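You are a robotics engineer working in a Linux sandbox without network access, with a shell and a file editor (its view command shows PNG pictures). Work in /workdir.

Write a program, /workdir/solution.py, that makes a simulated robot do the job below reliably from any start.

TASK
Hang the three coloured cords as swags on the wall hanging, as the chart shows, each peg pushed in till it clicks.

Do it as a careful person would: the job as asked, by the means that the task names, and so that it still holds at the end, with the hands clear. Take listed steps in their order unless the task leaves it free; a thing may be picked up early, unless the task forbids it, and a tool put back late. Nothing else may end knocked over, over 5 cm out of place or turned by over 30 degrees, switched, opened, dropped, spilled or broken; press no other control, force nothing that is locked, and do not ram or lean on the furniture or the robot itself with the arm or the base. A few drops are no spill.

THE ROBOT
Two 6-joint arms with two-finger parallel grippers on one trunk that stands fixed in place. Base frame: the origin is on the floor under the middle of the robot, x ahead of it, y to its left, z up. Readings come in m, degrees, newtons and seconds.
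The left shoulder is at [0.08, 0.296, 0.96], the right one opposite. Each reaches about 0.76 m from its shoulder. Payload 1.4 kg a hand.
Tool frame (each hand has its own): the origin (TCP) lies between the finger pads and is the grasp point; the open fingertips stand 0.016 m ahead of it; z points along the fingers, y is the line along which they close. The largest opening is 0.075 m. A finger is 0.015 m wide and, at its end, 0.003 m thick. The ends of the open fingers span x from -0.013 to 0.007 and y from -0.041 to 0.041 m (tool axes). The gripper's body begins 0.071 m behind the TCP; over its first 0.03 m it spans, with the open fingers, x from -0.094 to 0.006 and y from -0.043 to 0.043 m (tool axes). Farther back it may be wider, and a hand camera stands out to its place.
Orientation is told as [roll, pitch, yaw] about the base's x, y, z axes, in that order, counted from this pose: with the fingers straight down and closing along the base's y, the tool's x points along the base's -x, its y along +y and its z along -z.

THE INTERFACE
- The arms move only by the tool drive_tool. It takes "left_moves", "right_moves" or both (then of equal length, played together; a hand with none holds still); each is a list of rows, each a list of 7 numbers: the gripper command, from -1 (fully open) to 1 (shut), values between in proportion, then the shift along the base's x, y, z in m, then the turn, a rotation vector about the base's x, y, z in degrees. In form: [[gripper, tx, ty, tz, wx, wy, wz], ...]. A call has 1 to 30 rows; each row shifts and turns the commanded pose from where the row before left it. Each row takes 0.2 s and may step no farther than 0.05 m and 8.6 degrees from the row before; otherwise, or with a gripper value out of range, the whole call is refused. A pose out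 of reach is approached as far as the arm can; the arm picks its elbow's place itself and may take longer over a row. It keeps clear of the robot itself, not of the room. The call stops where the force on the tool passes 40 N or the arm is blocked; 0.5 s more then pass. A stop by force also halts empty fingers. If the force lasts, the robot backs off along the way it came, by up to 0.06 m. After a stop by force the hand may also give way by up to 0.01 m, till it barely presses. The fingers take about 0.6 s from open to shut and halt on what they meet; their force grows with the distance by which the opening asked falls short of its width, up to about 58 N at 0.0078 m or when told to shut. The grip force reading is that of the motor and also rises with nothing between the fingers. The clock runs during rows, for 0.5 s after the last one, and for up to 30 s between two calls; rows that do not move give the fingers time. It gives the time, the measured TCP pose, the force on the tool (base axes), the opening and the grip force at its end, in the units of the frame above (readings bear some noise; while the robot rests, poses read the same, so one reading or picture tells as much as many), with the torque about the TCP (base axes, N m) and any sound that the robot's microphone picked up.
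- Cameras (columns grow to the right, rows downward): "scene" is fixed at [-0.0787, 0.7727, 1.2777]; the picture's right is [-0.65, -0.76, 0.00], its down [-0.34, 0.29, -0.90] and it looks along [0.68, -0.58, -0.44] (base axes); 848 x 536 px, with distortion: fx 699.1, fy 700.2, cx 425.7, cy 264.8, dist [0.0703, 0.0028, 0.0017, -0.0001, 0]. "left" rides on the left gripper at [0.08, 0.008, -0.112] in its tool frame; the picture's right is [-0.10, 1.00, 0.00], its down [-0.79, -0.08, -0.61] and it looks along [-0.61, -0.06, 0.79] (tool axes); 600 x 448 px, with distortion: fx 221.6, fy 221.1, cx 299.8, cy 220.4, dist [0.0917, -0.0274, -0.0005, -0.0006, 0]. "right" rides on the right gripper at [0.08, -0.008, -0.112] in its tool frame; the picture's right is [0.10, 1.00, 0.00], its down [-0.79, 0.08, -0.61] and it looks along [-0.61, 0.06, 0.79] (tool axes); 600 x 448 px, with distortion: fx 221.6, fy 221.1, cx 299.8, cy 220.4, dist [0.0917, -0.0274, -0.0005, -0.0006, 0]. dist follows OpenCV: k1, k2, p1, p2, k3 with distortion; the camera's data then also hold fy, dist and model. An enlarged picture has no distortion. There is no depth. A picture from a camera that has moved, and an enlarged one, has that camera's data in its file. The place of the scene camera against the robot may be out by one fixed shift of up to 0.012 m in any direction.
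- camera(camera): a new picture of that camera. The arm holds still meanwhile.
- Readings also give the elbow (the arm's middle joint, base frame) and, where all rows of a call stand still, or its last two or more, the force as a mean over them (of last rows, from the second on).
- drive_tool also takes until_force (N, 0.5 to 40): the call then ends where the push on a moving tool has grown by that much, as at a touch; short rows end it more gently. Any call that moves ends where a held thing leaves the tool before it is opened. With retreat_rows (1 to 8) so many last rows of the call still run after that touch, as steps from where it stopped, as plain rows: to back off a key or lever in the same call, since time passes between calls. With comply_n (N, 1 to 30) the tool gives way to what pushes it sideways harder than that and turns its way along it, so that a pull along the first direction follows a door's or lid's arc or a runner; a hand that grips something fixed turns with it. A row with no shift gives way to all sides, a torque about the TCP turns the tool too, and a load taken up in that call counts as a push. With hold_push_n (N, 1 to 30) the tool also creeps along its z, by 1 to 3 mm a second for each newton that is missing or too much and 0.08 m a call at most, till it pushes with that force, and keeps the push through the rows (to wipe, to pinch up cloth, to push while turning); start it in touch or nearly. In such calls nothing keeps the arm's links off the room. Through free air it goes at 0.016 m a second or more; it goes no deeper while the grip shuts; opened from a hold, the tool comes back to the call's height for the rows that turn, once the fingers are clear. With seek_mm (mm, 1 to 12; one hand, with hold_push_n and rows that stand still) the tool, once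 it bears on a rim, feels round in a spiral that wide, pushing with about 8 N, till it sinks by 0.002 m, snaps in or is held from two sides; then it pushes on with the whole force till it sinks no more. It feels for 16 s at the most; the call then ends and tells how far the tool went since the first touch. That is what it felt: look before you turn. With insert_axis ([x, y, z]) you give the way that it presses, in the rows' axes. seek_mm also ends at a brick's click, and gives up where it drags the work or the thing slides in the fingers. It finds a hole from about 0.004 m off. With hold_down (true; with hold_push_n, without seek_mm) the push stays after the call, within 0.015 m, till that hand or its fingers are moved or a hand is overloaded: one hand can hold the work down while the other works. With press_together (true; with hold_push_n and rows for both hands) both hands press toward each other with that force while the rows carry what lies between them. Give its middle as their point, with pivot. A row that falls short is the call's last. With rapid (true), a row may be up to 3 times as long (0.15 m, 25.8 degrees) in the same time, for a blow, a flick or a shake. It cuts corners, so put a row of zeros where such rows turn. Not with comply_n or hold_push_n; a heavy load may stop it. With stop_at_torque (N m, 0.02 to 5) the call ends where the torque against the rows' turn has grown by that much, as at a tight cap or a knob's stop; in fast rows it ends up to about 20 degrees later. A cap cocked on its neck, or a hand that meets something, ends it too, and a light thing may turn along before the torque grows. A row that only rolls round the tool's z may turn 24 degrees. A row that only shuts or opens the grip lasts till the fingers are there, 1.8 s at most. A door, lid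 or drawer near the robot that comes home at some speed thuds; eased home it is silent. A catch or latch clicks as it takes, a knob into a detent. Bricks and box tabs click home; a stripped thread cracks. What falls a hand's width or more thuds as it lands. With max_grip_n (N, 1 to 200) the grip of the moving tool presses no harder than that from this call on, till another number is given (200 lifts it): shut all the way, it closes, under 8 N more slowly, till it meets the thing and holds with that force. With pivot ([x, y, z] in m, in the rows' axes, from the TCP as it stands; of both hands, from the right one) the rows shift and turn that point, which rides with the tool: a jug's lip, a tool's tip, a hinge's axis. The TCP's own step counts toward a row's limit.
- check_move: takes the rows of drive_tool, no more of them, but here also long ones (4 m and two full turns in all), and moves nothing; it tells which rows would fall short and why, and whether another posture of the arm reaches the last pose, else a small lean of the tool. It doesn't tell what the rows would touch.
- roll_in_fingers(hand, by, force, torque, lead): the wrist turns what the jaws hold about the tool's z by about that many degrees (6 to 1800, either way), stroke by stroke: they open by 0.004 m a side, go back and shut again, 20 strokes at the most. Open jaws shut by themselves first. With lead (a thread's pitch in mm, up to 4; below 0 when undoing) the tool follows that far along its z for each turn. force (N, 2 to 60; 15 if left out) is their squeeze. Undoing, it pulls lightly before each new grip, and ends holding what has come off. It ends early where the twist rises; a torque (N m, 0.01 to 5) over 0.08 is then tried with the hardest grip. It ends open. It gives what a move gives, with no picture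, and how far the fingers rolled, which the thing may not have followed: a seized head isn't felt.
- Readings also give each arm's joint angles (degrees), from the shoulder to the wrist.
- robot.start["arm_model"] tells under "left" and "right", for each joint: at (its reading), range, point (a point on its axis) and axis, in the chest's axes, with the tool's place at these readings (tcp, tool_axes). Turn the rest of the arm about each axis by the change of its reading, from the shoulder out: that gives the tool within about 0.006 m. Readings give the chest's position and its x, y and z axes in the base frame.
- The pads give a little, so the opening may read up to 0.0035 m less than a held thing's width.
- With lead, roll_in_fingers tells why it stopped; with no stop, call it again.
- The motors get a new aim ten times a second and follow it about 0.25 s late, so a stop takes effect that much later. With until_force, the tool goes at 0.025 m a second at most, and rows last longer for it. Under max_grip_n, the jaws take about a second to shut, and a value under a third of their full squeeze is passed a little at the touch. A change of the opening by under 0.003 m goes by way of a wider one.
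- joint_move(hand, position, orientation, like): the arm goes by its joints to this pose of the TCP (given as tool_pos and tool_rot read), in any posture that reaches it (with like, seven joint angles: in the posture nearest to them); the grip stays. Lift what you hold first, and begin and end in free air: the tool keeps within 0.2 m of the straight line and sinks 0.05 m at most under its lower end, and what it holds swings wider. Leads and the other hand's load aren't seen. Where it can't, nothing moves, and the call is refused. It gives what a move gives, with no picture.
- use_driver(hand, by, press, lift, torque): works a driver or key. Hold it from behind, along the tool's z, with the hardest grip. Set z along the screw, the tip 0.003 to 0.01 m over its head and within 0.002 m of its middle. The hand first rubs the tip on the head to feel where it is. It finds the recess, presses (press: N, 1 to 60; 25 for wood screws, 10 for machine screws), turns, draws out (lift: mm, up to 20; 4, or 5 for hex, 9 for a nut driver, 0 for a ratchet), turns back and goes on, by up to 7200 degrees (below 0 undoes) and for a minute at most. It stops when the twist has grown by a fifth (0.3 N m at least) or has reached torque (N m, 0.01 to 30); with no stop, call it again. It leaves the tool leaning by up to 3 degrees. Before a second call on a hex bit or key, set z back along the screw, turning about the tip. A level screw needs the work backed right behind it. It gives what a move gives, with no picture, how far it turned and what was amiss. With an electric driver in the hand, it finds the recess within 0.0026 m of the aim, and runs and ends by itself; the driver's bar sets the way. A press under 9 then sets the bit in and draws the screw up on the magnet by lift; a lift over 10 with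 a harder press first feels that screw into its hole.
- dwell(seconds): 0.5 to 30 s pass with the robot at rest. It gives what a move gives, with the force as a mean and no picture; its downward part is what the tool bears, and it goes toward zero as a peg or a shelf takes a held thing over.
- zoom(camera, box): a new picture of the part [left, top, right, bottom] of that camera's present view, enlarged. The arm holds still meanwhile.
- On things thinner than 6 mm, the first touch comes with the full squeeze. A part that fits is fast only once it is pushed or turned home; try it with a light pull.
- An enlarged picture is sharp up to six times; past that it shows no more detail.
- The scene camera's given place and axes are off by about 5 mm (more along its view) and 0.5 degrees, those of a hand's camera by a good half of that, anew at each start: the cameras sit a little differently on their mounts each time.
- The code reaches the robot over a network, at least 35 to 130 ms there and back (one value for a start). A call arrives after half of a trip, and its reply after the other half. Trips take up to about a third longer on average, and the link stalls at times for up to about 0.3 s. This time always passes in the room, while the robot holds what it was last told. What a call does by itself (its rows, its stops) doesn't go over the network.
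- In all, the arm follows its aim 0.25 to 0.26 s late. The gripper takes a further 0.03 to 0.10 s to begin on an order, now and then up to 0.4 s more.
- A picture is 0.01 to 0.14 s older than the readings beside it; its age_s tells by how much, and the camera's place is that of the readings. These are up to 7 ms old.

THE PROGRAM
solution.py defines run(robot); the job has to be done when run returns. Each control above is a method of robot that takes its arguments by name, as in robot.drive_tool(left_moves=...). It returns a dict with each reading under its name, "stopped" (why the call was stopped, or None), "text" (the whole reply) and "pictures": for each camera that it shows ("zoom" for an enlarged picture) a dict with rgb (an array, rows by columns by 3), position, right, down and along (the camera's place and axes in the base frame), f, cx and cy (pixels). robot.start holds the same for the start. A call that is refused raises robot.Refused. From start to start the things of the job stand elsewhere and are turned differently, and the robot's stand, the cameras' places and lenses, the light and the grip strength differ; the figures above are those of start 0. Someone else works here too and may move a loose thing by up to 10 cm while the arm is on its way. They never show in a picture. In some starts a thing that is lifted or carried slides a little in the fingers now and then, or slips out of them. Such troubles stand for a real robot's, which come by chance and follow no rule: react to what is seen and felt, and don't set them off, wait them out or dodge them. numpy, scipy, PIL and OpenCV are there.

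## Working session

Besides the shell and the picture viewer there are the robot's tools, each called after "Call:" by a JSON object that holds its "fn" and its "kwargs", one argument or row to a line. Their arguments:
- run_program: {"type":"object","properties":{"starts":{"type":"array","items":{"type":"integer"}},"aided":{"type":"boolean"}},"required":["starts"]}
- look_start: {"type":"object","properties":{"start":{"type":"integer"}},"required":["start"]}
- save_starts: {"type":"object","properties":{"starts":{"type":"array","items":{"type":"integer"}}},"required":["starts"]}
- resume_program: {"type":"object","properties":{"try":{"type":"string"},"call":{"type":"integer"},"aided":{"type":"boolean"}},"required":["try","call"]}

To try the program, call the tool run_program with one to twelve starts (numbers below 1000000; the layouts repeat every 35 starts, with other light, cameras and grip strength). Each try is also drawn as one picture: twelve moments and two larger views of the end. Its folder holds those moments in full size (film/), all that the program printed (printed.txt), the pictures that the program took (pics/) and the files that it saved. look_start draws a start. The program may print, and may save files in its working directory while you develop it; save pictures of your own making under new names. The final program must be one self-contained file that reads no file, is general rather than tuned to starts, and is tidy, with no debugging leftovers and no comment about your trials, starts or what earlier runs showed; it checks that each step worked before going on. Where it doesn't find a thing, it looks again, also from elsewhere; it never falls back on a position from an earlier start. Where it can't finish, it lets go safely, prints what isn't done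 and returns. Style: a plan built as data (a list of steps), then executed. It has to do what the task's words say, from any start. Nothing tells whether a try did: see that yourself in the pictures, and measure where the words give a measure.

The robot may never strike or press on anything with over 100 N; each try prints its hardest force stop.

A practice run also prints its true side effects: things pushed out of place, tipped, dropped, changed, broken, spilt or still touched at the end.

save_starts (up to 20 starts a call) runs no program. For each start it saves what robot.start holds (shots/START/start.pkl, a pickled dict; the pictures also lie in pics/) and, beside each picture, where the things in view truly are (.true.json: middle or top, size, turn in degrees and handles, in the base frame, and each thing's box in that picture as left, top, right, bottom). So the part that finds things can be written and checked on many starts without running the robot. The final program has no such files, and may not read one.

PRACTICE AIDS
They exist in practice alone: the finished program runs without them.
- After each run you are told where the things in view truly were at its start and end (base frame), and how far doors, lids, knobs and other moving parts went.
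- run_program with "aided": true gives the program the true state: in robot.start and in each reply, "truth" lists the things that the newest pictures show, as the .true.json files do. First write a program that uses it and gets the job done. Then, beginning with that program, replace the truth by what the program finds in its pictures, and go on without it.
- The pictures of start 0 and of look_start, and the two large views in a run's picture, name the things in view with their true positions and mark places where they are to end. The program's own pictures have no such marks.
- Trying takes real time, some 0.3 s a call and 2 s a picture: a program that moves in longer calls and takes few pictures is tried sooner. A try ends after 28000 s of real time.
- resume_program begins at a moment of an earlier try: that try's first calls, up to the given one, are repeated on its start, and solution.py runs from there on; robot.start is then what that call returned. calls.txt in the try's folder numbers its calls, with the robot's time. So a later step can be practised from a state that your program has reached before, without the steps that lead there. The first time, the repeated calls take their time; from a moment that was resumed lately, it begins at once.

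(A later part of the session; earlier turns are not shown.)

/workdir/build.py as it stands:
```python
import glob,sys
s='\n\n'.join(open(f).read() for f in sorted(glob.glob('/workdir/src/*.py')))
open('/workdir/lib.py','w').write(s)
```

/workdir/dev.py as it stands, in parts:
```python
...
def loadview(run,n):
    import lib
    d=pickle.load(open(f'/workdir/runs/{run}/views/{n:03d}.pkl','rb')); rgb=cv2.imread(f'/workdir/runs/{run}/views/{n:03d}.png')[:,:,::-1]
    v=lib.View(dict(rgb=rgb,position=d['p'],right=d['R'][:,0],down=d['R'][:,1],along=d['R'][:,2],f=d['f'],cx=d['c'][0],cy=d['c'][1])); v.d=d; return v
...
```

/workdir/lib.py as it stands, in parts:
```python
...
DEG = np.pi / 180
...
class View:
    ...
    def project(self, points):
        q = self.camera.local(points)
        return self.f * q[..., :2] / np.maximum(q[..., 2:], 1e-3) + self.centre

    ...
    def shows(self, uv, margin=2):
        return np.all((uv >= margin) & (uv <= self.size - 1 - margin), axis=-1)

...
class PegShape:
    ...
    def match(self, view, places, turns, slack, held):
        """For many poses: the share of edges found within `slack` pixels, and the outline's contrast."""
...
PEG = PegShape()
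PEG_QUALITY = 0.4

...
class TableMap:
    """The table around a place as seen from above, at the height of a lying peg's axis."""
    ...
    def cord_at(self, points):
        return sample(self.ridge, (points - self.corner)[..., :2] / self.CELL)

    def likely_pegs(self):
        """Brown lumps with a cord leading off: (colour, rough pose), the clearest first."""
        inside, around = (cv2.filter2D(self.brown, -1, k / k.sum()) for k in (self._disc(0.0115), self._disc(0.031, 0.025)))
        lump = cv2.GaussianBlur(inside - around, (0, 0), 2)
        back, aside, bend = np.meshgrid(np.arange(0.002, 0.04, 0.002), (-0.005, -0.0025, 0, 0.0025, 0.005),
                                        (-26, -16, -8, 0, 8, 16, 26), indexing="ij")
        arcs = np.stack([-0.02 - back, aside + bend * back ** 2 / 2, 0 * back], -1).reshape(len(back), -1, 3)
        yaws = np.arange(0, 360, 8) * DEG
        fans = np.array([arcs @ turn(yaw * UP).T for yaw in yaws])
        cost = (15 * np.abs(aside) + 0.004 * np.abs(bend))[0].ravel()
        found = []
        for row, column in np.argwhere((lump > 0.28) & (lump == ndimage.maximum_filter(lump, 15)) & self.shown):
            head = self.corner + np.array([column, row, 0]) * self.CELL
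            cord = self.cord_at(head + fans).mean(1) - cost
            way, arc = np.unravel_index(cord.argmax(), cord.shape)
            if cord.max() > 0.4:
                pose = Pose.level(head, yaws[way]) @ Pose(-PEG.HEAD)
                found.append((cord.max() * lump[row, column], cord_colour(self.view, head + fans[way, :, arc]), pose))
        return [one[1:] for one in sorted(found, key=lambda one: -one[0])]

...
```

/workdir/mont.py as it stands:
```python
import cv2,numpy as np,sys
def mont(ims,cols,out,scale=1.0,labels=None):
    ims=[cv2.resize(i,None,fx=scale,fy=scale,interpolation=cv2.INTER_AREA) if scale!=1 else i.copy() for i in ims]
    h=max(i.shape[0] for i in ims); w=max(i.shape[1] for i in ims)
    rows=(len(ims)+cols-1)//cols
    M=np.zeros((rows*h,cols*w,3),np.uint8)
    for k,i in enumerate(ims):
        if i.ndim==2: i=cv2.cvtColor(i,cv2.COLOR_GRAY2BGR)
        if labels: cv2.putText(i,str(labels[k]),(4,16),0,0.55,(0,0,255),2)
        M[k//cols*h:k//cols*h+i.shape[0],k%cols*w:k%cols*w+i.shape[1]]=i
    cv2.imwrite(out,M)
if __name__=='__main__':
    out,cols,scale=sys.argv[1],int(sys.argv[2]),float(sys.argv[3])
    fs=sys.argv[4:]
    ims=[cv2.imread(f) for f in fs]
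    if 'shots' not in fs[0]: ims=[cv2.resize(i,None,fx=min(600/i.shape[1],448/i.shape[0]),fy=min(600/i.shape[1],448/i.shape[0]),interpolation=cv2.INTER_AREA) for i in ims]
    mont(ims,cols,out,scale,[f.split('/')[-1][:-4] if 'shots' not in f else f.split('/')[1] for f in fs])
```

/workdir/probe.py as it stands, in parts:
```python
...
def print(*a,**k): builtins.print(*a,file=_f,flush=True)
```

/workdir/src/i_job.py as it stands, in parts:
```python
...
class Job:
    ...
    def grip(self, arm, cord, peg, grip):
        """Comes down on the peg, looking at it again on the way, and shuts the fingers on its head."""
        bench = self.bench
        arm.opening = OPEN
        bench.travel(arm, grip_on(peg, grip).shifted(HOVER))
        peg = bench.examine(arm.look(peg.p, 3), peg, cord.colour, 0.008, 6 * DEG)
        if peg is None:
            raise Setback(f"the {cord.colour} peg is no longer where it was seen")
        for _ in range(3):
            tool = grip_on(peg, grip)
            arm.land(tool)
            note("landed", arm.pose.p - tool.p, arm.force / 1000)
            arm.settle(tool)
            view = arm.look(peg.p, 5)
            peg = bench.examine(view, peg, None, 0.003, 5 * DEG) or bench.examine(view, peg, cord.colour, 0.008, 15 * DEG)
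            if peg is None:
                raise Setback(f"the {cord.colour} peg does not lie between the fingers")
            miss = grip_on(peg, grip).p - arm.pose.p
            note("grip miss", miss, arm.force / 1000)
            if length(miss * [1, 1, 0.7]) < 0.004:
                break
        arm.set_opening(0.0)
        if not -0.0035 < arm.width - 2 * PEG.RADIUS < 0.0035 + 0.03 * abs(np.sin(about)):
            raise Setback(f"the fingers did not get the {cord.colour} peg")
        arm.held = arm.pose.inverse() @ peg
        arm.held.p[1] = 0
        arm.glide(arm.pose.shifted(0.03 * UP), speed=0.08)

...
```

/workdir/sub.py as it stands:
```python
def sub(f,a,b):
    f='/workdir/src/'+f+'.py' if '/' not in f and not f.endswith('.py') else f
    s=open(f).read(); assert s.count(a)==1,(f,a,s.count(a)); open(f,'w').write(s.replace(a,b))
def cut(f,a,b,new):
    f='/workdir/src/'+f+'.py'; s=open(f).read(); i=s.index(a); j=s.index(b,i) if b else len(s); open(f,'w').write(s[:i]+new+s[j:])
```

Call:
{"fn": "run_program", "kwargs": {
  "starts": [70,75,43,46,47,48,49,50,51,52],
  "aided": true
}}

```text
start 70: the program ran to its end; ended at 45 s after 33 calls; force stops 0; side effects: swag orange a is still touched; picture: runs/018_start70/film.png
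truly, at the start (base frame, m): orange swag cord middle [0.477, 0.506, 0.725]; orange cord peg middle [0.55, 0.543, 0.73], turned -94.0 degrees; orange cord peg middle [0.544, 0.459, 0.73], turned -94.0 degrees; green cord peg middle [0.751, -0.062, 0.73], turned -108.0 degrees; yellow swag cord middle [0.566, -0.117, 0.724]; yellow cord peg middle [0.635, -0.201, 0.73], turned -103.0 degrees; brown kit mailer left front ear middle [0.423, -0.466, 0.721], turned to -0.0 degrees (shut 90.0, open 0.0); brown kit mailer front wall middle [0.422, -0.58, 0.721], turned to 0.0 degrees (shut 90.0, open 0.0); brown kit mailer left wall top middle [0.505, -0.425, 0.721], turned to 0.0 degrees (shut 90.0, open 0.0); brown kit mailer left inner wall middle [0.505, -0.393, 0.721], turned to 0.0 degrees (shut 90.0, open 0.0); brown kit mailer left outer wall middle [0.505, -0.457, 0.721], turned to -0.0 degrees (shut 90.0, open 0.0); brown kit mailer middle [0.505, -0.58, 0.721], turned -90.0 degrees; brown kit mailer left back ear middle [0.587, -0.466, 0.721], turned to 0.0 degrees (shut 90.0, open 0.0); bead tin middle [0.585, -0.31, 0.73], turned -90.0 degrees; brown kit mailer right front ear middle [0.423, -0.694, 0.721], turned to -0.0 degrees (shut 90.0, open 0.0); brown kit mailer back wall middle [0.588, -0.58, 0.721], turned to -0.0 degrees (shut 90.0, open 0.0)
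truly, at the end (base frame, m): orange swag cord middle [0.477, 0.506, 0.725]; orange cord peg middle [0.55, 0.543, 0.731], turned -94.0 degrees; orange cord peg middle [0.544, 0.459, 0.73], turned -94.0 degrees; green swag cord middle [0.672, -0.079, 0.725]; green cord peg middle [0.751, -0.062, 0.73], turned -108.0 degrees; green cord peg middle [0.725, -0.141, 0.73], turned -109.0 degrees; yellow swag cord middle [0.566, -0.117, 0.724]; yellow cord peg middle [0.635, -0.201, 0.73], turned -103.0 degrees; swag chart middle [0.765, 0.322, 0.822], turned -96.0 degrees; brown kit mailer left front ear middle [0.423, -0.466, 0.721], turned to -0.0 degrees (shut 90.0, open 0.0); brown kit mailer front wall middle [0.422, -0.58, 0.721], turned to 0.0 degrees (shut 90.0, open 0.0); brown kit mailer left outer wall middle [0.505, -0.457, 0.721], turned to -0.0 degrees (shut 90.0, open 0.0); brown kit mailer left wall top middle [0.505, -0.425, 0.721], turned to 0.0 degrees (shut 90.0, open 0.0); brown kit mailer middle [0.505, -0.58, 0.721], turned -90.0 degrees; brown kit mailer left inner wall middle [0.505, -0.393, 0.721], turned to 0.0 degrees (shut 90.0, open 0.0); brown kit mailer right front ear middle [0.423, -0.694, 0.721], turned to -0.0 degrees (shut 90.0, open 0.0)
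truly, parts that move: brown kit mailer left front ear turns from 90 (shut) to 0 (open) degrees: -0 at the start, -0 to -0 on the way, -0 at the end; brown kit mailer front wall turns from 90 (shut) to 0 (open) degrees: 0 at the start, 0 to 0 on the way, 0 at the end; brown kit mailer left wall top turns from 90 (shut) to 0 (open) degrees: 0 at the start, 0 to 0 on the way, 0 at the end; brown kit mailer left inner wall turns from 90 (shut) to 0 (open) degrees: 0 at the start, 0 to 0 on the way, 0 at the end; brown kit mailer left outer wall turns from 90 (shut) to 0 (open) degrees: -0 at the start, -0 to -0 on the way, -0 at the end; brown kit mailer left back ear turns from 90 (shut) to 0 (open) degrees: 0 at the start, 0 to 0 on the way, 0 at the end; brown kit mailer right front ear turns from 90 (shut) to 0 (open) degrees: -0 at the start, -0 to -0 on the way, -0 at the end; brown kit mailer back wall turns from 90 (shut) to 0 (open) degrees: -0 at the start, -0 to -0 on the way, -0 at the end
CRASH

start 75: the program ran to its end; ended at 52 s after 37 calls; force stops 0; side effects: swag orange a is still touched; picture: runs/018_start75/film.png
truly, at the start (base frame, m): orange swag cord middle [0.362, 0.387, 0.725]; orange cord peg middle [0.444, 0.381, 0.73], turned -125.0 degrees; orange cord peg middle [0.395, 0.312, 0.73], turned -125.0 degrees; green swag cord middle [0.57, -0.127, 0.735]; green cord peg middle [0.629, -0.118, 0.73], turned -128.0 degrees; yellow swag cord middle [0.418, -0.323, 0.724]; yellow cord peg middle [0.471, -0.225, 0.73], turned -66.0 degrees; yellow cord peg middle [0.526, -0.349, 0.73], turned -66.0 degrees; brown kit mailer left front ear middle [0.373, -0.616, 0.721], turned to -0.0 degrees (shut 90.0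, open 0.0); brown kit mailer left inner wall middle [0.455, -0.543, 0.721], turned to 0.0 degrees (shut 90.0, open 0.0); brown kit mailer left wall top middle [0.455, -0.575, 0.721], turned to 0.0 degrees (shut 90.0, open 0.0); brown kit mailer left outer wall middle [0.455, -0.607, 0.721], turned to -0.0 degrees (shut 90.0, open 0.0); bead tin middle [0.535, -0.46, 0.73], turned -90.0 degrees; brown kit mailer front wall middle [0.372, -0.73, 0.721], turned to 0.0 degrees (shut 90.0, open 0.0); brown kit mailer left back ear middle [0.537, -0.616, 0.721], turned to 0.0 degrees (shut 90.0, open 0.0); brown kit mailer middle [0.455, -0.73, 0.721], turned -90.0 degrees
truly, at the end (base frame, m): orange swag cord middle [0.362, 0.387, 0.725]; orange cord peg middle [0.444, 0.382, 0.731], turned -124.0 degrees; orange cord peg middle [0.395, 0.312, 0.73], turned -125.0 degrees; green swag cord middle [0.57, -0.127, 0.735]; green cord peg middle [0.629, -0.118, 0.73], turned -128.0 degrees; green cord peg middle [0.577, -0.184, 0.73], turned -128.0 degrees; yellow swag cord middle [0.418, -0.323, 0.724]; yellow cord peg middle [0.471, -0.225, 0.73], turned -66.0 degrees; yellow cord peg middle [0.526, -0.349, 0.73], turned -66.0 degrees; brown kit mailer left front ear middle [0.373, -0.616, 0.721], turned to -0.0 degrees (shut 90.0, open 0.0); brown kit mailer left inner wall middle [0.455, -0.543, 0.721], turned to 0.0 degrees (shut 90.0, open 0.0); brown kit mailer left wall top middle [0.455, -0.575, 0.721], turned to 0.0 degrees (shut 90.0, open 0.0); brown kit mailer left outer wall middle [0.455, -0.607, 0.721], turned to -0.0 degrees (shut 90.0, open 0.0); bead tin middle [0.535, -0.46, 0.73], turned -90.0 degrees; swag chart middle [0.742, 0.096, 0.822], turned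 -82.0 degrees; brown kit mailer front wall middle [0.372, -0.73, 0.721], turned to 0.0 degrees (shut 90.0, open 0.0)
truly, parts that move: brown kit mailer left front ear turns from 90 (shut) to 0 (open) degrees: -0 at the start, -0 to -0 on the way, -0 at the end; brown kit mailer left inner wall turns from 90 (shut) to 0 (open) degrees: 0 at the start, 0 to 0 on the way, 0 at the end; brown kit mailer left wall top turns from 90 (shut) to 0 (open) degrees: 0 at the start, 0 to 0 on the way, 0 at the end; brown kit mailer left outer wall turns from 90 (shut) to 0 (open) degrees: -0 at the start, -0 to -0 on the way, -0 at the end; brown kit mailer front wall turns from 90 (shut) to 0 (open) degrees: 0 at the start, 0 to 0 on the way, 0 at the end; brown kit mailer left back ear turns from 90 (shut) to 0 (open) degrees: 0 at the start, 0 to 0 on the way, 0 at the end
CRASH

start 43: the program ran to its end; ended at 49 s after 34 calls; force stops 0; side effects: swag orange a is still touched; picture: runs/018_start43/film.png
truly, at the start (base frame, m): orange swag cord middle [0.349, 0.456, 0.725]; orange cord peg middle [0.384, 0.53, 0.73], turned -56.0 degrees; orange cord peg middle [0.431, 0.46, 0.73], turned -56.0 degrees; green swag cord middle [0.51, -0.226, 0.725]; green cord peg middle [0.559, -0.16, 0.73], turned -68.0 degrees; green cord peg middle [0.591, -0.238, 0.73], turned -68.0 degrees; yellow swag cord middle [0.304, -0.046, 0.723]; yellow cord peg middle [0.404, 0.002, 0.73], turned -102.0 degrees; yellow cord peg middle [0.376, -0.131, 0.73], turned -102.0 degrees; brown kit mailer left front ear middle [0.373, -0.516, 0.721], turned to -0.0 degrees (shut 90.0, open 0.0); brown kit mailer left inner wall middle [0.455, -0.443, 0.721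], turned to 0.0 degrees (shut 90.0, open 0.0); brown kit mailer left wall top middle [0.455, -0.475, 0.721], turned to 0.0 degrees (shut 90.0, open 0.0); brown kit mailer left outer wall middle [0.455, -0.507, 0.721], turned to -0.0 degrees (shut 90.0, open 0.0); brown kit mailer front wall middle [0.372, -0.63, 0.721], turned to 0.0 degrees (shut 90.0, open 0.0); bead tin middle [0.535, -0.36, 0.73], turned -90.0 degrees; brown kit mailer left back ear middle [0.537, -0.516, 0.721], turned to 0.0 degrees (shut 90.0, open 0.0)
truly, at the end (base frame, m): orange swag cord middle [0.349, 0.456, 0.725]; orange cord peg middle [0.384, 0.53, 0.731], turned -56.0 degrees; orange cord peg middle [0.431, 0.46, 0.73], turned -56.0 degrees; green swag cord middle [0.51, -0.226, 0.725]; green cord peg middle [0.559, -0.16, 0.73], turned -68.0 degrees; green cord peg middle [0.591, -0.238, 0.73], turned -68.0 degrees; yellow swag cord middle [0.304, -0.046, 0.723]; yellow cord peg middle [0.404, 0.002, 0.73], turned -102.0 degrees; yellow cord peg middle [0.376, -0.131, 0.73], turned -102.0 degrees; brown kit mailer left front ear middle [0.373, -0.516, 0.721], turned to -0.0 degrees (shut 90.0, open 0.0); brown kit mailer front wall middle [0.372, -0.63, 0.721], turned to 0.0 degrees (shut 90.0, open 0.0); brown kit mailer left wall top middle [0.455, -0.475, 0.721], turned to 0.0 degrees (shut 90.0, open 0.0); brown kit mailer left outer wall middle [0.455, -0.507, 0.721], turned to -0.0 degrees (shut 90.0, open 0.0); brown kit mailer left inner wall middle [0.455, -0.443, 0.721], turned to 0.0 degrees (shut 90.0, open 0.0); brown kit mailer middle [0.455, -0.63, 0.721], turned -90.0 degrees; brown kit mailer left back ear middle [0.537, -0.516, 0.721], turned to 0.0 degrees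 (shut 90.0, open 0.0)
truly, parts that move: brown kit mailer left front ear turns from 90 (shut) to 0 (open) degrees: -0 at the start, -0 to -0 on the way, -0 at the end; brown kit mailer left inner wall turns from 90 (shut) to 0 (open) degrees: 0 at the start, 0 to 0 on the way, 0 at the end; brown kit mailer left wall top turns from 90 (shut) to 0 (open) degrees: 0 at the start, 0 to 0 on the way, 0 at the end; brown kit mailer left outer wall turns from 90 (shut) to 0 (open) degrees: -0 at the start, -0 to -0 on the way, -0 at the end; brown kit mailer front wall turns from 90 (shut) to 0 (open) degrees: 0 at the start, 0 to 0 on the way, 0 at the end; brown kit mailer left back ear turns from 90 (shut) to 0 (open) degrees: 0 at the start, 0 to 0 on the way, 0 at the end
CRASH

start 46: the program ran to its end; ended at 48 s after 32 calls; force stops 0; side effects: swag orange b is still touched; picture: runs/018_start46/film.png
truly, at the start (base frame, m): orange swag cord middle [0.409, 0.419, 0.725]; orange cord peg middle [0.467, 0.477, 0.73], turned -76.0 degrees; orange cord peg middle [0.487, 0.395, 0.73], turned -76.0 degrees; green swag cord middle [0.632, -0.148, 0.725]; green cord peg middle [0.7, -0.102, 0.73], turned -86.0 degrees; green cord peg middle [0.705, -0.185, 0.73], turned -86.0 degrees; yellow swag cord middle [0.352, -0.232, 0.723]; yellow cord peg middle [0.432, -0.155, 0.73], turned -84.0 degrees; yellow cord peg middle [0.447, -0.29, 0.73], turned -84.0 degrees
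truly, at the end (base frame, m): orange swag cord middle [0.409, 0.419, 0.725]; orange cord peg middle [0.467, 0.477, 0.73], turned -76.0 degrees; orange cord peg middle [0.487, 0.395, 0.731], turned -77.0 degrees; green swag cord middle [0.632, -0.148, 0.725]; green cord peg middle [0.7, -0.102, 0.73], turned -86.0 degrees; green cord peg middle [0.705, -0.185, 0.73], turned -86.0 degrees; yellow swag cord middle [0.352, -0.232, 0.723]; yellow cord peg middle [0.432, -0.155, 0.73], turned -84.0 degrees; yellow cord peg middle [0.447, -0.29, 0.73], turned -84.0 degrees; brown kit mailer left front ear middle [0.423, -0.566, 0.721], turned to -0.0 degrees (shut 90.0, open 0.0); brown kit mailer left inner wall middle [0.505, -0.493, 0.721], turned to 0.0 degrees (shut 90.0, open 0.0); brown kit mailer left wall top middle [0.505, -0.525, 0.721], turned to 0.0 degrees (shut 90.0, open 0.0); brown kit mailer left outer wall middle [0.505, -0.557, 0.721], turned to -0.0 degrees (shut 90.0, open 0.0); brown kit mailer front wall middle [0.422, -0.68, 0.721], turned to 0.0 degrees (shut 90.0, open 0.0); brown kit mailer middle [0.505, -0.68, 0.721], turned -90.0 degrees
truly, parts that move: brown kit mailer left front ear turns from 90 (shut) to 0 (open) degrees: -0 at the start, -0 to -0 on the way, -0 at the end; brown kit mailer left inner wall turns from 90 (shut) to 0 (open) degrees: 0 at the start, 0 to 0 on the way, 0 at the end; brown kit mailer left wall top turns from 90 (shut) to 0 (open) degrees: 0 at the start, 0 to 0 on the way, 0 at the end; brown kit mailer left outer wall turns from 90 (shut) to 0 (open) degrees: -0 at the start, -0 to -0 on the way, -0 at the end; brown kit mailer front wall turns from 90 (shut) to 0 (open) degrees: 0 at the start, 0 to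 0 on the way, 0 at the end
CRASH

start 47: the program ran to its end; ended at 49 s after 38 calls; force stops 0; side effects: swag orange a is still touched; picture: runs/018_start47/film.png
truly, at the start (base frame, m): orange swag cord middle [0.363, 0.427, 0.725]; orange cord peg middle [0.411, 0.493, 0.73], turned -67.0 degrees; orange cord peg middle [0.444, 0.415, 0.73], turned -67.0 degrees; green swag cord middle [0.531, -0.093, 0.725]; green cord peg middle [0.601, -0.045, 0.73], turned -91.0 degrees; green cord peg middle [0.6, -0.129, 0.73], turned -91.0 degrees; yellow swag cord middle [0.336, -0.163, 0.724]; yellow cord peg middle [0.422, -0.092, 0.73], turned -88.0 degrees; yellow cord peg middle [0.426, -0.228, 0.73], turned -88.0 degrees; brown kit mailer left front ear middle [0.373, -0.516, 0.721], turned to -0.0 degrees (shut 90.0, open 0.0); brown kit mailer left inner wall middle [0.455, -0.443, 0.721], turned to 0.0 degrees (shut 90.0, open 0.0); brown kit mailer left wall top middle [0.455, -0.475, 0.721], turned to 0.0 degrees (shut 90.0, open 0.0); brown kit mailer left outer wall middle [0.455, -0.507, 0.721], turned to -0.0 degrees (shut 90.0, open 0.0); brown kit mailer front wall middle [0.372, -0.63, 0.721], turned to 0.0 degrees (shut 90.0, open 0.0); bead tin middle [0.535, -0.36, 0.73], turned -90.0 degrees; brown kit mailer left back ear middle [0.537, -0.516, 0.721], turned to 0.0 degrees (shut 90.0, open 0.0)
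truly, at the end (base frame, m): orange swag cord middle [0.363, 0.427, 0.725]; orange cord peg middle [0.411, 0.494, 0.731], turned -66.0 degrees; orange cord peg middle [0.444, 0.415, 0.73], turned -67.0 degrees; green swag cord middle [0.531, -0.093, 0.725]; green cord peg middle [0.601, -0.045, 0.73], turned -91.0 degrees; green cord peg middle [0.6, -0.129, 0.73], turned -91.0 degrees; yellow swag cord middle [0.336, -0.163, 0.724]; yellow cord peg middle [0.422, -0.092, 0.73], turned -88.0 degrees; yellow cord peg middle [0.426, -0.228, 0.73], turned -88.0 degrees; brown kit mailer left front ear middle [0.373, -0.516, 0.721], turned to -0.0 degrees (shut 90.0, open 0.0); brown kit mailer front wall middle [0.372, -0.63, 0.721], turned to 0.0 degrees (shut 90.0, open 0.0); brown kit mailer left wall top middle [0.455, -0.475, 0.721], turned to 0.0 degrees (shut 90.0, open 0.0); brown kit mailer left outer wall middle [0.455, -0.507, 0.721], turned to -0.0 degrees (shut 90.0, open 0.0); swag chart middle [0.698, 0.255, 0.822], turned -95.0 degrees; brown kit mailer left inner wall middle [0.455, -0.443, 0.721], turned to 0.0 degrees (shut 90.0, open 0.0); brown kit mailer middle [0.455, -0.63, 0.721], turned -90.0 degrees
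truly, parts that move: brown kit mailer left front ear turns from 90 (shut) to 0 (open) degrees: -0 at the start, -0 to -0 on the way, -0 at the end; brown kit mailer left inner wall turns from 90 (shut) to 0 (open) degrees: 0 at the start, 0 to 0 on the way, 0 at the end; brown kit mailer left wall top turns from 90 (shut) to 0 (open) degrees: 0 at the start, 0 to 0 on the way, 0 at the end; brown kit mailer left outer wall turns from 90 (shut) to 0 (open) degrees: -0 at the start, -0 to -0 on the way, -0 at the end; brown kit mailer front wall turns from 90 (shut) to 0 (open) degrees: 0 at the start, 0 to 0 on the way, 0 at the end; brown kit mailer left back ear turns from 90 (shut) to 0 (open) degrees: 0 at the start, 0 to 0 on the way, 0 at the end
CRASH

start 48: the program ran to its end; ended at 49 s after 33 calls; force stops 0; side effects: swag orange a is still touched; picture: runs/018_start48/film.png
truly, at the start (base frame, m): orange swag cord middle [0.473, 0.434, 0.725]; orange cord peg middle [0.55, 0.462, 0.73], turned -100.0 degrees; orange cord peg middle [0.535, 0.38, 0.73], turned -100.0 degrees; green swag cord middle [0.6, -0.163, 0.725]; green cord peg middle [0.681, -0.151, 0.73], turned -113.0 degrees; green cord peg middle [0.648, -0.229, 0.73], turned -113.0 degrees; yellow swag cord middle [0.338, -0.195, 0.724]; yellow cord peg middle [0.437, -0.145, 0.73], turned -101.0 degrees; yellow cord peg middle [0.411, -0.279, 0.73], turned -101.0 degrees; brown kit mailer left front ear middle [0.373, -0.566, 0.721], turned to -0.0 degrees (shut 90.0, open 0.0); brown kit mailer left inner wall middle [0.455, -0.493, 0.721], turned to 0.0 degrees (shut 90.0, open 0.0); brown kit mailer left wall top middle [0.455, -0.525, 0.721],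 turned to 0.0 degrees (shut 90.0, open 0.0); brown kit mailer left outer wall middle [0.455, -0.557, 0.721], turned to -0.0 degrees (shut 90.0, open 0.0); bead tin middle [0.535, -0.41, 0.73], turned -90.0 degrees; brown kit mailer front wall middle [0.372, -0.68, 0.721], turned to 0.0 degrees (shut 90.0, open 0.0); brown kit mailer left back ear middle [0.537, -0.566, 0.721], turned to 0.0 degrees (shut 90.0, open 0.0)
truly, at the end (base frame, m): orange swag cord middle [0.473, 0.434, 0.725]; orange cord peg middle [0.55, 0.462, 0.73], turned -100.0 degrees; orange cord peg middle [0.535, 0.38, 0.73], turned -100.0 degrees; green swag cord middle [0.6, -0.163, 0.725]; green cord peg middle [0.681, -0.151, 0.73], turned -113.0 degrees; green cord peg middle [0.648, -0.229, 0.73], turned -113.0 degrees; yellow swag cord middle [0.338, -0.195, 0.724]; yellow cord peg middle [0.437, -0.145, 0.73], turned -101.0 degrees; yellow cord peg middle [0.411, -0.279, 0.73], turned -101.0 degrees; brown kit mailer left front ear middle [0.373, -0.566, 0.721], turned to -0.0 degrees (shut 90.0, open 0.0); brown kit mailer left inner wall middle [0.455, -0.493, 0.721], turned to 0.0 degrees (shut 90.0, open 0.0); brown kit mailer left wall top middle [0.455, -0.525, 0.721], turned to 0.0 degrees (shut 90.0, open 0.0); brown kit mailer left outer wall middle [0.455, -0.557, 0.721], turned to -0.0 degrees (shut 90.0, open 0.0); brown kit mailer front wall middle [0.372, -0.68, 0.721], turned to 0.0 degrees (shut 90.0, open 0.0); bead tin middle [0.535, -0.41, 0.73], turned -90.0 degrees; swag chart middle [0.715, 0.09, 0.822], turned -102.0 degrees
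truly, parts that move: brown kit mailer left front ear turns from 90 (shut) to 0 (open) degrees: -0 at the start, -0 to -0 on the way, -0 at the end; brown kit mailer left inner wall turns from 90 (shut) to 0 (open) degrees: 0 at the start, 0 to 0 on the way, 0 at the end; brown kit mailer left wall top turns from 90 (shut) to 0 (open) degrees: 0 at the start, 0 to 0 on the way, 0 at the end; brown kit mailer left outer wall turns from 90 (shut) to 0 (open) degrees: -0 at the start, -0 to -0 on the way, -0 at the end; brown kit mailer front wall turns from 90 (shut) to 0 (open) degrees: 0 at the start, 0 to 0 on the way, 0 at the end; brown kit mailer left back ear turns from 90 (shut) to 0 (open) degrees: 0 at the start, 0 to 0 on the way, 0 at the end
CRASH

start 49: the program ran to its end; ended at 49 s after 33 calls; force stops 0; side effects: swag orange b is still touched; picture: runs/018_start49/film.png
truly, at the start (base frame, m): orange swag cord middle [0.408, 0.587, 0.725]; orange cord peg middle [0.487, 0.605, 0.73], turned -108.0 degrees; orange cord peg middle [0.461, 0.525, 0.73], turned -108.0 degrees; green swag cord middle [0.557, -0.09, 0.725]; green cord peg middle [0.622, -0.14, 0.73], turned -97.0 degrees; yellow swag cord middle [0.287, -0.042, 0.719]; yellow cord peg middle [0.345, 0.052, 0.73], turned -70.0 degrees; yellow cord peg middle [0.392, -0.076, 0.73], turned -70.0 degrees; brown kit mailer left front ear middle [0.373, -0.466, 0.721], turned to -0.0 degrees (shut 90.0, open 0.0); brown kit mailer left inner wall middle [0.455, -0.393, 0.721], turned to 0.0 degrees (shut 90.0, open 0.0); brown kit mailer left wall top middle [0.455, -0.425, 0.721], turned to 0.0 degrees (shut 90.0, open 0.0); brown kit mailer left outer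 wall middle [0.455, -0.457, 0.721], turned to -0.0 degrees (shut 90.0, open 0.0); brown kit mailer front wall middle [0.372, -0.58, 0.721], turned to 0.0 degrees (shut 90.0, open 0.0); bead tin middle [0.535, -0.31, 0.73], turned -90.0 degrees; brown kit mailer left back ear middle [0.537, -0.466, 0.721], turned to 0.0 degrees (shut 90.0, open 0.0); brown kit mailer middle [0.455, -0.58, 0.721], turned -90.0 degrees
truly, at the end (base frame, m): orange swag cord middle [0.408, 0.587, 0.725]; orange cord peg middle [0.487, 0.605, 0.73], turned -108.0 degrees; orange cord peg middle [0.462, 0.526, 0.731], turned -108.0 degrees; green swag cord middle [0.557, -0.09, 0.725]; green cord peg middle [0.622, -0.14, 0.73], turned -97.0 degrees; yellow swag cord middle [0.287, -0.042, 0.719]; yellow cord peg middle [0.345, 0.052, 0.73], turned -70.0 degrees; yellow cord peg middle [0.392, -0.076, 0.73], turned -70.0 degrees; swag chart middle [0.704, 0.346, 0.822], turned -68.0 degrees; brown kit mailer left front ear middle [0.373, -0.466, 0.721], turned to -0.0 degrees (shut 90.0, open 0.0); brown kit mailer front wall middle [0.372, -0.58, 0.721], turned to 0.0 degrees (shut 90.0, open 0.0); brown kit mailer left outer wall middle [0.455, -0.457, 0.721], turned to -0.0 degrees (shut 90.0, open 0.0); brown kit mailer left wall top middle [0.455, -0.425, 0.721], turned to 0.0 degrees (shut 90.0, open 0.0); brown kit mailer left inner wall middle [0.455, -0.393, 0.721], turned to 0.0 degrees (shut 90.0, open 0.0); brown kit mailer middle [0.455, -0.58, 0.721], turned -90.0 degrees; brown kit mailer right front ear middle [0.373, -0.694, 0.721], turned to -0.0 degrees (shut 90.0, open 0.0)
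truly, parts that move: brown kit mailer left front ear turns from 90 (shut) to 0 (open) degrees: -0 at the start, -0 to -0 on the way, -0 at the end; brown kit mailer left inner wall turns from 90 (shut) to 0 (open) degrees: 0 at the start, 0 to 0 on the way, 0 at the end; brown kit mailer left wall top turns from 90 (shut) to 0 (open) degrees: 0 at the start, 0 to 0 on the way, 0 at the end; brown kit mailer left outer wall turns from 90 (shut) to 0 (open) degrees: -0 at the start, -0 to -0 on the way, -0 at the end; brown kit mailer front wall turns from 90 (shut) to 0 (open) degrees: 0 at the start, 0 to 0 on the way, 0 at the end; brown kit mailer left back ear turns from 90 (shut) to 0 (open) degrees: 0 at the start, 0 to 0 on the way, 0 at the end; brown kit mailer right front ear turns from 90 (shut) to 0 (open) degrees: -0 at the start, -0 to -0 on the way, -0 at the end
CRASH

start 50: the program ran to its end; ended at 50 s after 33 calls; force stops 0; side effects: swag orange a is still touched; picture: runs/018_start50/film.png
truly, at the start (base frame, m): orange swag cord middle [0.515, 0.27, 0.725]; orange cord peg middle [0.577, 0.324, 0.73], turned -80.0 degrees; orange cord peg middle [0.591, 0.241, 0.73], turned -80.0 degrees; green swag cord middle [0.547, -0.221, 0.728]; green cord peg middle [0.599, -0.191, 0.73], turned -110.0 degrees; green cord peg middle [0.57, -0.27, 0.73], turned -110.0 degrees; yellow swag cord middle [0.422, -0.427, 0.724]; yellow cord peg middle [0.488, -0.338, 0.73], turned -74.0 degrees; yellow cord peg middle [0.526, -0.468, 0.73], turned -74.0 degrees; brown kit mailer left front ear middle [0.373, -0.716, 0.721], turned to -0.0 degrees (shut 90.0, open 0.0); brown kit mailer left inner wall middle [0.455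, -0.643, 0.721], turned to 0.0 degrees (shut 90.0, open 0.0); brown kit mailer left wall top middle [0.455, -0.675, 0.721], turned to 0.0 degrees (shut 90.0, open 0.0); bead tin middle [0.535, -0.56, 0.73], turned -90.0 degrees; brown kit mailer left outer wall middle [0.455, -0.707, 0.721], turned to -0.0 degrees (shut 90.0, open 0.0)
truly, at the end (base frame, m): orange swag cord middle [0.515, 0.27, 0.725]; orange cord peg middle [0.576, 0.324, 0.731], turned -80.0 degrees; orange cord peg middle [0.591, 0.241, 0.73], turned -80.0 degrees; green swag cord middle [0.547, -0.221, 0.728]; green cord peg middle [0.599, -0.191, 0.73], turned -110.0 degrees; green cord peg middle [0.57, -0.27, 0.73], turned -110.0 degrees; yellow swag cord middle [0.422, -0.427, 0.724]; yellow cord peg middle [0.488, -0.338, 0.73], turned -74.0 degrees; yellow cord peg middle [0.526, -0.468, 0.73], turned -74.0 degrees; swag chart middle [0.815, 0.04, 0.822], turned -82.0 degrees; brown kit mailer left inner wall middle [0.455, -0.643, 0.721], turned to 0.0 degrees (shut 90.0, open 0.0); brown kit mailer left front ear middle [0.373, -0.716, 0.721], turned to -0.0 degrees (shut 90.0, open 0.0); bead tin middle [0.535, -0.56, 0.73], turned -90.0 degrees; brown kit mailer left wall top middle [0.455, -0.675, 0.721], turned to 0.0 degrees (shut 90.0, open 0.0); brown kit mailer left outer wall middle [0.455, -0.707, 0.721], turned to -0.0 degrees (shut 90.0, open 0.0)
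truly, parts that move: brown kit mailer left front ear turns from 90 (shut) to 0 (open) degrees: -0 at the start, -0 to -0 on the way, -0 at the end; brown kit mailer left inner wall turns from 90 (shut) to 0 (open) degrees: 0 at the start, 0 to 0 on the way, 0 at the end; brown kit mailer left wall top turns from 90 (shut) to 0 (open) degrees: 0 at the start, 0 to 0 on the way, 0 at the end; brown kit mailer left outer wall turns from 90 (shut) to 0 (open) degrees: -0 at the start, -0 to -0 on the way, -0 at the end
CRASH

start 51: the program ran to its end; ended at 73 s after 60 calls; force stops 0; side effects: swag orange a is still touched; picture: runs/018_start51/film.png
truly, at the start (base frame, m): orange swag cord middle [0.331, 0.499, 0.725]; orange cord peg middle [0.381, 0.563, 0.73], turned -69.0 degrees; orange cord peg middle [0.411, 0.485, 0.73], turned -69.0 degrees; green swag cord middle [0.528, -0.1, 0.725]; green cord peg middle [0.606, -0.089, 0.73], turned -111.0 degrees; green cord peg middle [0.576, -0.167, 0.73], turned -111.0 degrees; yellow swag cord middle [0.374, -0.118, 0.724]; yellow cord peg middle [0.483, -0.099, 0.73], turned -118.0 degrees; yellow cord peg middle [0.42, -0.219, 0.73], turned -118.0 degrees; brown kit mailer left front ear middle [0.373, -0.466, 0.721], turned to -0.0 degrees (shut 90.0, open 0.0); brown kit mailer left inner wall middle [0.455, -0.393, 0.721], turned to 0.0 degrees (shut 90.0, open 0.0); brown kit mailer left wall top middle [0.455, -0.425, 0.721], turned to 0.0 degrees (shut 90.0, open 0.0); brown kit mailer left outer wall middle [0.455, -0.457, 0.721], turned to -0.0 degrees (shut 90.0, open 0.0); brown kit mailer front wall middle [0.372, -0.58, 0.721], turned to 0.0 degrees (shut 90.0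, open 0.0); brown kit mailer middle [0.455, -0.58, 0.721], turned -90.0 degrees; brown kit mailer left back ear middle [0.537, -0.466, 0.721], turned to 0.0 degrees (shut 90.0, open 0.0)
truly, at the end (base frame, m): orange swag cord middle [0.331, 0.499, 0.725]; orange cord peg middle [0.38, 0.565, 0.731], turned -68.0 degrees; orange cord peg middle [0.411, 0.485, 0.73], turned -69.0 degrees; green swag cord middle [0.528, -0.1, 0.725]; green cord peg middle [0.606, -0.089, 0.73], turned -111.0 degrees; green cord peg middle [0.576, -0.167, 0.73], turned -111.0 degrees; yellow swag cord middle [0.374, -0.118, 0.724]; yellow cord peg middle [0.483, -0.099, 0.73], turned -118.0 degrees; yellow cord peg middle [0.42, -0.219, 0.73], turned -118.0 degrees; brown kit mailer left front ear middle [0.373, -0.466, 0.721], turned to -0.0 degrees (shut 90.0, open 0.0); brown kit mailer front wall middle [0.372, -0.58, 0.721], turned to 0.0 degrees (shut 90.0, open 0.0); brown kit mailer left outer wall middle [0.455, -0.457, 0.721], turned to -0.0 degrees (shut 90.0, open 0.0); brown kit mailer left wall top middle [0.455, -0.425, 0.721], turned to 0.0 degrees (shut 90.0, open 0.0); brown kit mailer left inner wall middle [0.455, -0.393, 0.721], turned to 0.0 degrees (shut 90.0, open 0.0); brown kit mailer middle [0.455, -0.58, 0.721], turned -90.0 degrees; brown kit mailer right front ear middle [0.373, -0.694, 0.721], turned to -0.0 degrees (shut 90.0, open 0.0)
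truly, parts that move: brown kit mailer left front ear turns from 90 (shut) to 0 (open) degrees: -0 at the start, -0 to -0 on the way, -0 at the end; brown kit mailer left inner wall turns from 90 (shut) to 0 (open) degrees: 0 at the start, 0 to 0 on the way, 0 at the end; brown kit mailer left wall top turns from 90 (shut) to 0 (open) degrees: 0 at the start, 0 to 0 on the way, 0 at the end; brown kit mailer left outer wall turns from 90 (shut) to 0 (open) degrees: -0 at the start, -0 to -0 on the way, -0 at the end; brown kit mailer front wall turns from 90 (shut) to 0 (open) degrees: 0 at the start, 0 to 0 on the way, 0 at the end; brown kit mailer left back ear turns from 90 (shut) to 0 (open) degrees: 0 at the start, 0 to 0 on the way, 0 at the end; brown kit mailer right front ear turns from 90 (shut) to 0 (open) degrees: -0 at the start, -0 to -0 on the way, -0 at the end
CRASH

start 52: the program ran to its end; ended at 48 s after 32 calls; force stops 0; side effects: swag orange a is still touched; picture: runs/018_start52/film.png
truly, at the start (base frame, m): orange swag cord middle [0.395, 0.245, 0.725]; orange cord peg middle [0.44, 0.314, 0.73], turned -64.0 degrees; orange cord peg middle [0.477, 0.238, 0.73], turned -64.0 degrees; green swag cord middle [0.539, -0.293, 0.725]; green cord peg middle [0.604, -0.241, 0.73], turned -83.0 degrees; green cord peg middle [0.614, -0.325, 0.73], turned -83.0 degrees; yellow swag cord middle [0.402, -0.383, 0.724]; yellow cord peg middle [0.489, -0.313, 0.73], turned -89.0 degrees; yellow cord peg middle [0.492, -0.449, 0.73], turned -89.0 degrees; brown kit mailer left front ear middle [0.373, -0.716, 0.721], turned to -0.0 degrees (shut 90.0, open 0.0); brown kit mailer left inner wall middle [0.455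, -0.643, 0.721], turned to 0.0 degrees (shut 90.0, open 0.0); brown kit mailer left wall top middle [0.455, -0.675, 0.721], turned to 0.0 degrees (shut 90.0, open 0.0); bead tin middle [0.535, -0.56, 0.73], turned -90.0 degrees; brown kit mailer left outer wall middle [0.455, -0.707, 0.721], turned to -0.0 degrees (shut 90.0, open 0.0)
truly, at the end (base frame, m): orange swag cord middle [0.395, 0.245, 0.725]; orange cord peg middle [0.439, 0.314, 0.731], turned -64.0 degrees; orange cord peg middle [0.477, 0.238, 0.73], turned -64.0 degrees; green swag cord middle [0.539, -0.293, 0.725]; green cord peg middle [0.604, -0.241, 0.73], turned -83.0 degrees; green cord peg middle [0.614, -0.325, 0.73], turned -83.0 degrees; yellow swag cord middle [0.402, -0.383, 0.724]; yellow cord peg middle [0.489, -0.313, 0.73], turned -89.0 degrees; yellow cord peg middle [0.492, -0.449, 0.73], turned -89.0 degrees; brown kit mailer left inner wall middle [0.455, -0.643, 0.721], turned to 0.0 degrees (shut 90.0, open 0.0); bead tin middle [0.535, -0.56, 0.73], turned -90.0 degrees; brown kit mailer left front ear middle [0.373, -0.716, 0.721], turned to -0.0 degrees (shut 90.0, open 0.0); brown kit mailer left wall top middle [0.455, -0.675, 0.721], turned to 0.0 degrees (shut 90.0, open 0.0); brown kit mailer left outer wall middle [0.455, -0.707, 0.721], turned to -0.0 degrees (shut 90.0, open 0.0)
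truly, parts that move: brown kit mailer left front ear turns from 90 (shut) to 0 (open) degrees: -0 at the start, -0 to -0 on the way, -0 at the end; brown kit mailer left inner wall turns from 90 (shut) to 0 (open) degrees: 0 at the start, 0 to 0 on the way, 0 at the end; brown kit mailer left wall top turns from 90 (shut) to 0 (open) degrees: 0 at the start, 0 to 0 on the way, 0 at the end; brown kit mailer left outer wall turns from 90 (shut) to 0 (open) degrees: -0 at the start, -0 to -0 on the way, -0 at the end
CRASH
```

```bash
cd /workdir && sed -i 's/abs(np.sin(about))/abs(np.sin(grip.about))/' src/i_job.py && sed -i 's/^        if f:$/        if f and f is not m.Setback:/' lint.py && python3 build.py; sed -n '1,/=====/p' runs/018_start51/log.txt | sed 's/, / /g' | cut -c1-110 | head -24
```

```text
-- find the wall hanging
3 row 8 ([460.9 208.5 833.6] [-0.2 0.0])
3 stand ([0.0 0.0 -0.0] [-0.0 -1.8 -0.0]) 12345678
-- calibrate the left arm
5 row 8 ([449.1 212.0 822.4] [-0.1 0.0])
5 stand ([0.0 0.0 -0.0] [-0.0 0.0 -0.0]) 12345678
7 row 8 ([448.6 209.8 824.2] [0.1 0.0])
7 stand ([0.0 -0.0 -0.0] [0.0 -0.0 0.0]) 12345678
9 row 8 ([450.5 215.9 822.1] [0.1 0.0])
9 stand ([-0.0 -0.0 0.0] [0.0 -0.0 0.0]) 12345678
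11 fingers [5.4 2.8 -8.0] 0.82
calibrated left True [-0.0 0.1 0.4 1.4 0.2 -0.1] ([448.9 212.7 822.8] [0.0 0.0]) t 13.9 21
-- calibrate the right arm
14 row 8 ([456.4 205.7 813.2] [0.4 0.0])
14 stand ([0.0 -0.0 -0.0] [0.0 3.4 0.0]) 12345678
16 row 8 ([461.3 209.5 820.7] [0.5 0.0])
16 stand ([0.0 -0.0 -0.0] [0.0 0.4 0.0]) 12345678
18 row 8 ([460.3 210.3 821.5] [0.6 0.0])
18 stand ([0.0 -0.0 -0.0] [0.0 -0.0 0.0]) 12345678
20 fingers [-1.4 1.9 -3.7] 0.82
calibrated right True [1.8 0.4 -0.0 -1.1 3.6 -0.7] ([459.9 210.5 820.7] [0.6 0.0]) t 28.1 40
===== hang the first end of the orange cord
```

```bash
cd /workdir && sed -n '/=====/,$p' runs/018_start51/log.txt | sed 's/, / /g' | cut -c1-190 | head -26
```

```text
===== hang the first end of the orange cord
23 likely [('-' 769 283) ('o' 466 423) ('o' 475 316) ('o' 468 344)]
24 peg ([464.4 421.6 724.6] [90.2 0.8]) moved [-1.2 1.0 -1.6] [-23.2 -2.9 9.9] q 0.4 orange truth o [53.4 -63.4 -5.4] 21.0 90
25 peg ([470.8 318.4 713.5] [-83.8 -10.3]) moved [-4.3 -2.6 -12.7] [24.8 6.0 -21.6] q 0.3 orange truth o [59.8 -166.6 -16.5] 21.0 90
26 peg ([460.8 342.4 716.7] [-87.8 -4.3]) moved [0.1 -7.4 -9.5] [-18.6 5.5 -7.0] q 0.33 orange truth o [49.8 -142.6 -13.3] 21.0 90
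29 likely [('y' 478 -98) ('g' 594 -93) ('g' 563 -167)]
32 likely [('-' 472 -84) ('o' 272 222) ('o' 459 225) ('o' 458 419) ('g' 568 -49) ('o' 462 160) ('o' 458 350) ('o' 460 184) ('o' 464 74)]
33 peg ([270.0 210.4 741.7] [88.9 -6.1]) moved [-10.3 4.6 15.5] [22.4 3.2 -16.0] q 0.33 orange truth o [-141.0 -274.6 11.7] 21.0 90
34 peg ([464.2 218.9 725.5] [89.8 -1.3]) moved [-6.4 -5.5 -0.7] [6.1 1.4 1.7] q 0.3 orange truth o [53.2 -266.1 -4.5] 21.0 90
35 peg ([464.3 417.1 722.6] [91.4 1.9]) moved [-1.9 -6.6 -3.6] [8.2 -1.6 3.5] q 0.3 orange truth o [53.3 -67.9 -7.4] 21.0 90
36 peg ([460.0 155.2 718.7] [-87.4 0.2]) moved [4.7 -3.3 -7.5] [-16.5 0.9 -7.3] q 0.31 orange truth y [-23.0 254.2 -11.3] -28.0 90
39 likely [('y' 416 -222) ('o' 277 117) ('o' 277 94) ('y' 472 -103) ('o' 272 3) ('g' 593 -99) ('g' 562 -172)]
40 peg ([277.0 101.8 732.0] [-90.0 0.1]) moved [14.7 1.4 5.8] [-1.8 -0.2 6.0] q 0.29 orange truth y [-206.0 200.8 2.0] -28.0 90
41 peg ([276.9 90.8 728.7] [83.8 -0.2]) moved [-3.2 -0.8 2.5] [12.7 0.7 3.8] q 0.26 orange truth y [-206.1 189.8 -1.3] -28.0 90
42 peg ([279.1 8.1 720.7] [-89.6 -2.0]) moved [-5.1 7.3 -5.5] [-0.8 2.0 -1.6] q 0.28 orange truth y [-203.9 107.1 -9.3] -28.0 90
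45 likely [('o' 730 294) ('o' 736 253) ('o' 782 200) ('o' 654 333) ('o' 808 329) ('y' 852 300) ('y' 838 242) ('o' 864 373)]
46 peg ([735.2 294.4 732.3] [-136.4 0.9]) moved [-4.2 2.3 6.1] [-10.2 -1.5 7.5] q 0.2 orange truth o [324.2 -190.6 2.3] 21.0 90
47 peg ([738.5 259.1 730.4] [125.9 1.8]) moved [2.6 -5.8 4.2] [-20.5 -1.4 -2.4] q 0.2 None truth g [132.5 348.1 0.4] -21.0 90
48 peg ([782.0 204.2 746.8] [-39.1 -2.0]) moved [-3.0 2.6 20.5] [5.1 2.4 8.8] q 0.25 None truth g [176.0 293.2 16.8] -21.0 90
49 peg ([652.0 344.4 715.8] [-7.8 -0.5]) moved [-2.3 11.4 -10.4] [11.9 -0.3 -7.8] q 0.12 None truth o [241.0 -140.6 -14.2] 21.0 90
51 likely [('o' 371 571) ('o' 399 491) ('o' 268 516) ('o' 463 419) ('o' 471 336) ('o' 352 470) ('o' 259 558) ('o' 269 628) ('o' 324 552)]
52 peg ([368.7 569.3 729.2] [22.0 0.0]) moved [-2.5 -1.1 3.0] [1.0 -0.1 -2.0] q 0.76 orange truth o [-12.3 6.3 -0.8] 21.0 90
53 peg ([400.2 491.5 728.3] [22.1 0.3]) moved [1.0 -0.2 2.1] [0.9 -0.3 -1.9] q 0.75 orange truth o [-10.8 6.5 -1.7] 21.0 90
   53 62s way 0.06 left 1 [-87.6 359.6 -91.5] 22 40
55 peg ([370.8 569.2 727.8] [21.9 0.0]) moved [1.9 -0.8 -1.4] [1.0 -0.0 -0.1] q 0.73 orange truth o [-10.2 6.2 -2.2] 21.0 90
   57 70s landed [-0.3 -1.5 1.6] [-0.5 -0.1 0.3]
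```

```bash
cd /workdir && python3 mont.py v/m.png 3 0.7 runs/018_start51/views/{023,024,051}.png
```

```text
(no output)
```

View /workdir/v/m.png

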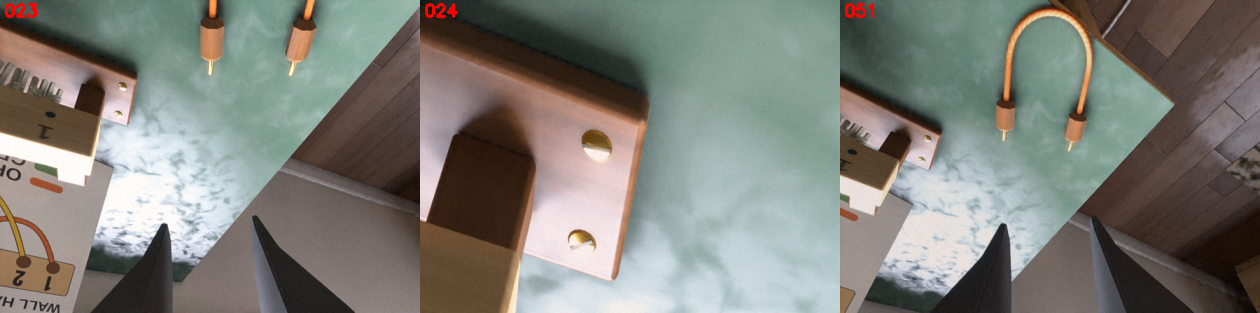

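```bash
cd /workdir && cat > qstat.py <<'E'
import re,glob,sys,numpy as np,pickle
T={3:[],5:[],6:[],'h':[]};F=[]
for f in glob.glob(sys.argv[1]):
    for l in open(f):
        m=re.match(r'(\d+) (peg|held) .* q ([\d.]+) \w+ truth \w \[(.*?)\]',l)
        if m:
            e=np.linalg.norm(eval(m[4])); z='h' if m[2]=='held' else pickle.load(open(f[:-7]+f'views/{int(m[1]):03d}.pkl','rb'))['zoom']
            (T[z] if e<32 else F).append((float(m[3]),f.split('/')[1][4:],int(m[1])))
for k,v in T.items(): print(k,len(v),np.percentile([x[0] for x in v],[1,5,50]).round(2),[x for x in sorted(v) if x[1] not in('start40','start5')][:4])
print('false',len(F),sorted(F)[-6:])
E
python3 qstat.py 'runs/01[458]*/log.txt'
```

```text
3 130 [0.29 0.57 0.78] [(0.67, 'start38', 27), (0.68, 'start0', 302), (0.69, 'start0', 130), (0.69, 'start34', 27)]
5 163 [0.26 0.32 0.75] [(0.48, 'start38', 66), (0.55, 'start50', 32), (0.55, 'start52', 31), (0.58, 'start42', 31)]
6 358 [0.21 0.44 0.78] [(0.43, 'start28', 96), (0.6, 'start27', 161), (0.68, 'start28', 24), (0.68, 'start28', 25)]
h 206 [0.54 0.61 0.71] [(0.54, 'start28', 73), (0.56, 'start27', 171), (0.57, 'start0', 87), (0.59, 'start0', 72)]
false 93 [(0.37, 'start5', 288), (0.38, 'start5', 269), (0.38, 'start5', 294), (0.4, 'start40', 516), (0.4, 'start51', 24), (0.42, 'start40', 489)]
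```

```bash
cd /workdir && python3 - <<'E'
from sub import *
sub('d_peg','PEG_QUALITY = 0.4','PEG_QUALITY = 0.45')
sub('d_peg','''            cord = self.cord_at(head + fans).mean(1) - cost
''','''            in_sight = self.view.shows(self.view.project(head + fans)).mean(1)
            cord = self.cord_at(head + fans).mean(1) / (0.3 + 0.7 * in_sight) - cost
''')
E
python3 build.py; python3 - <<'E'
from dev import *; from lib import *
v=loadview('018_start51',23); print([(c,p.p.round(3),round(p.yaw/DEG)) for c,p in TableMap(v,v.d['at'],.3).likely_pegs()])
E
```

```text
[(None, array([0.769, 0.283, 0.726]), -176), ('orange', array([0.466, 0.423, 0.726]), 80), ('orange', array([0.475, 0.316, 0.726]), -64), ('orange', array([0.468, 0.344, 0.726]), -80)]
```

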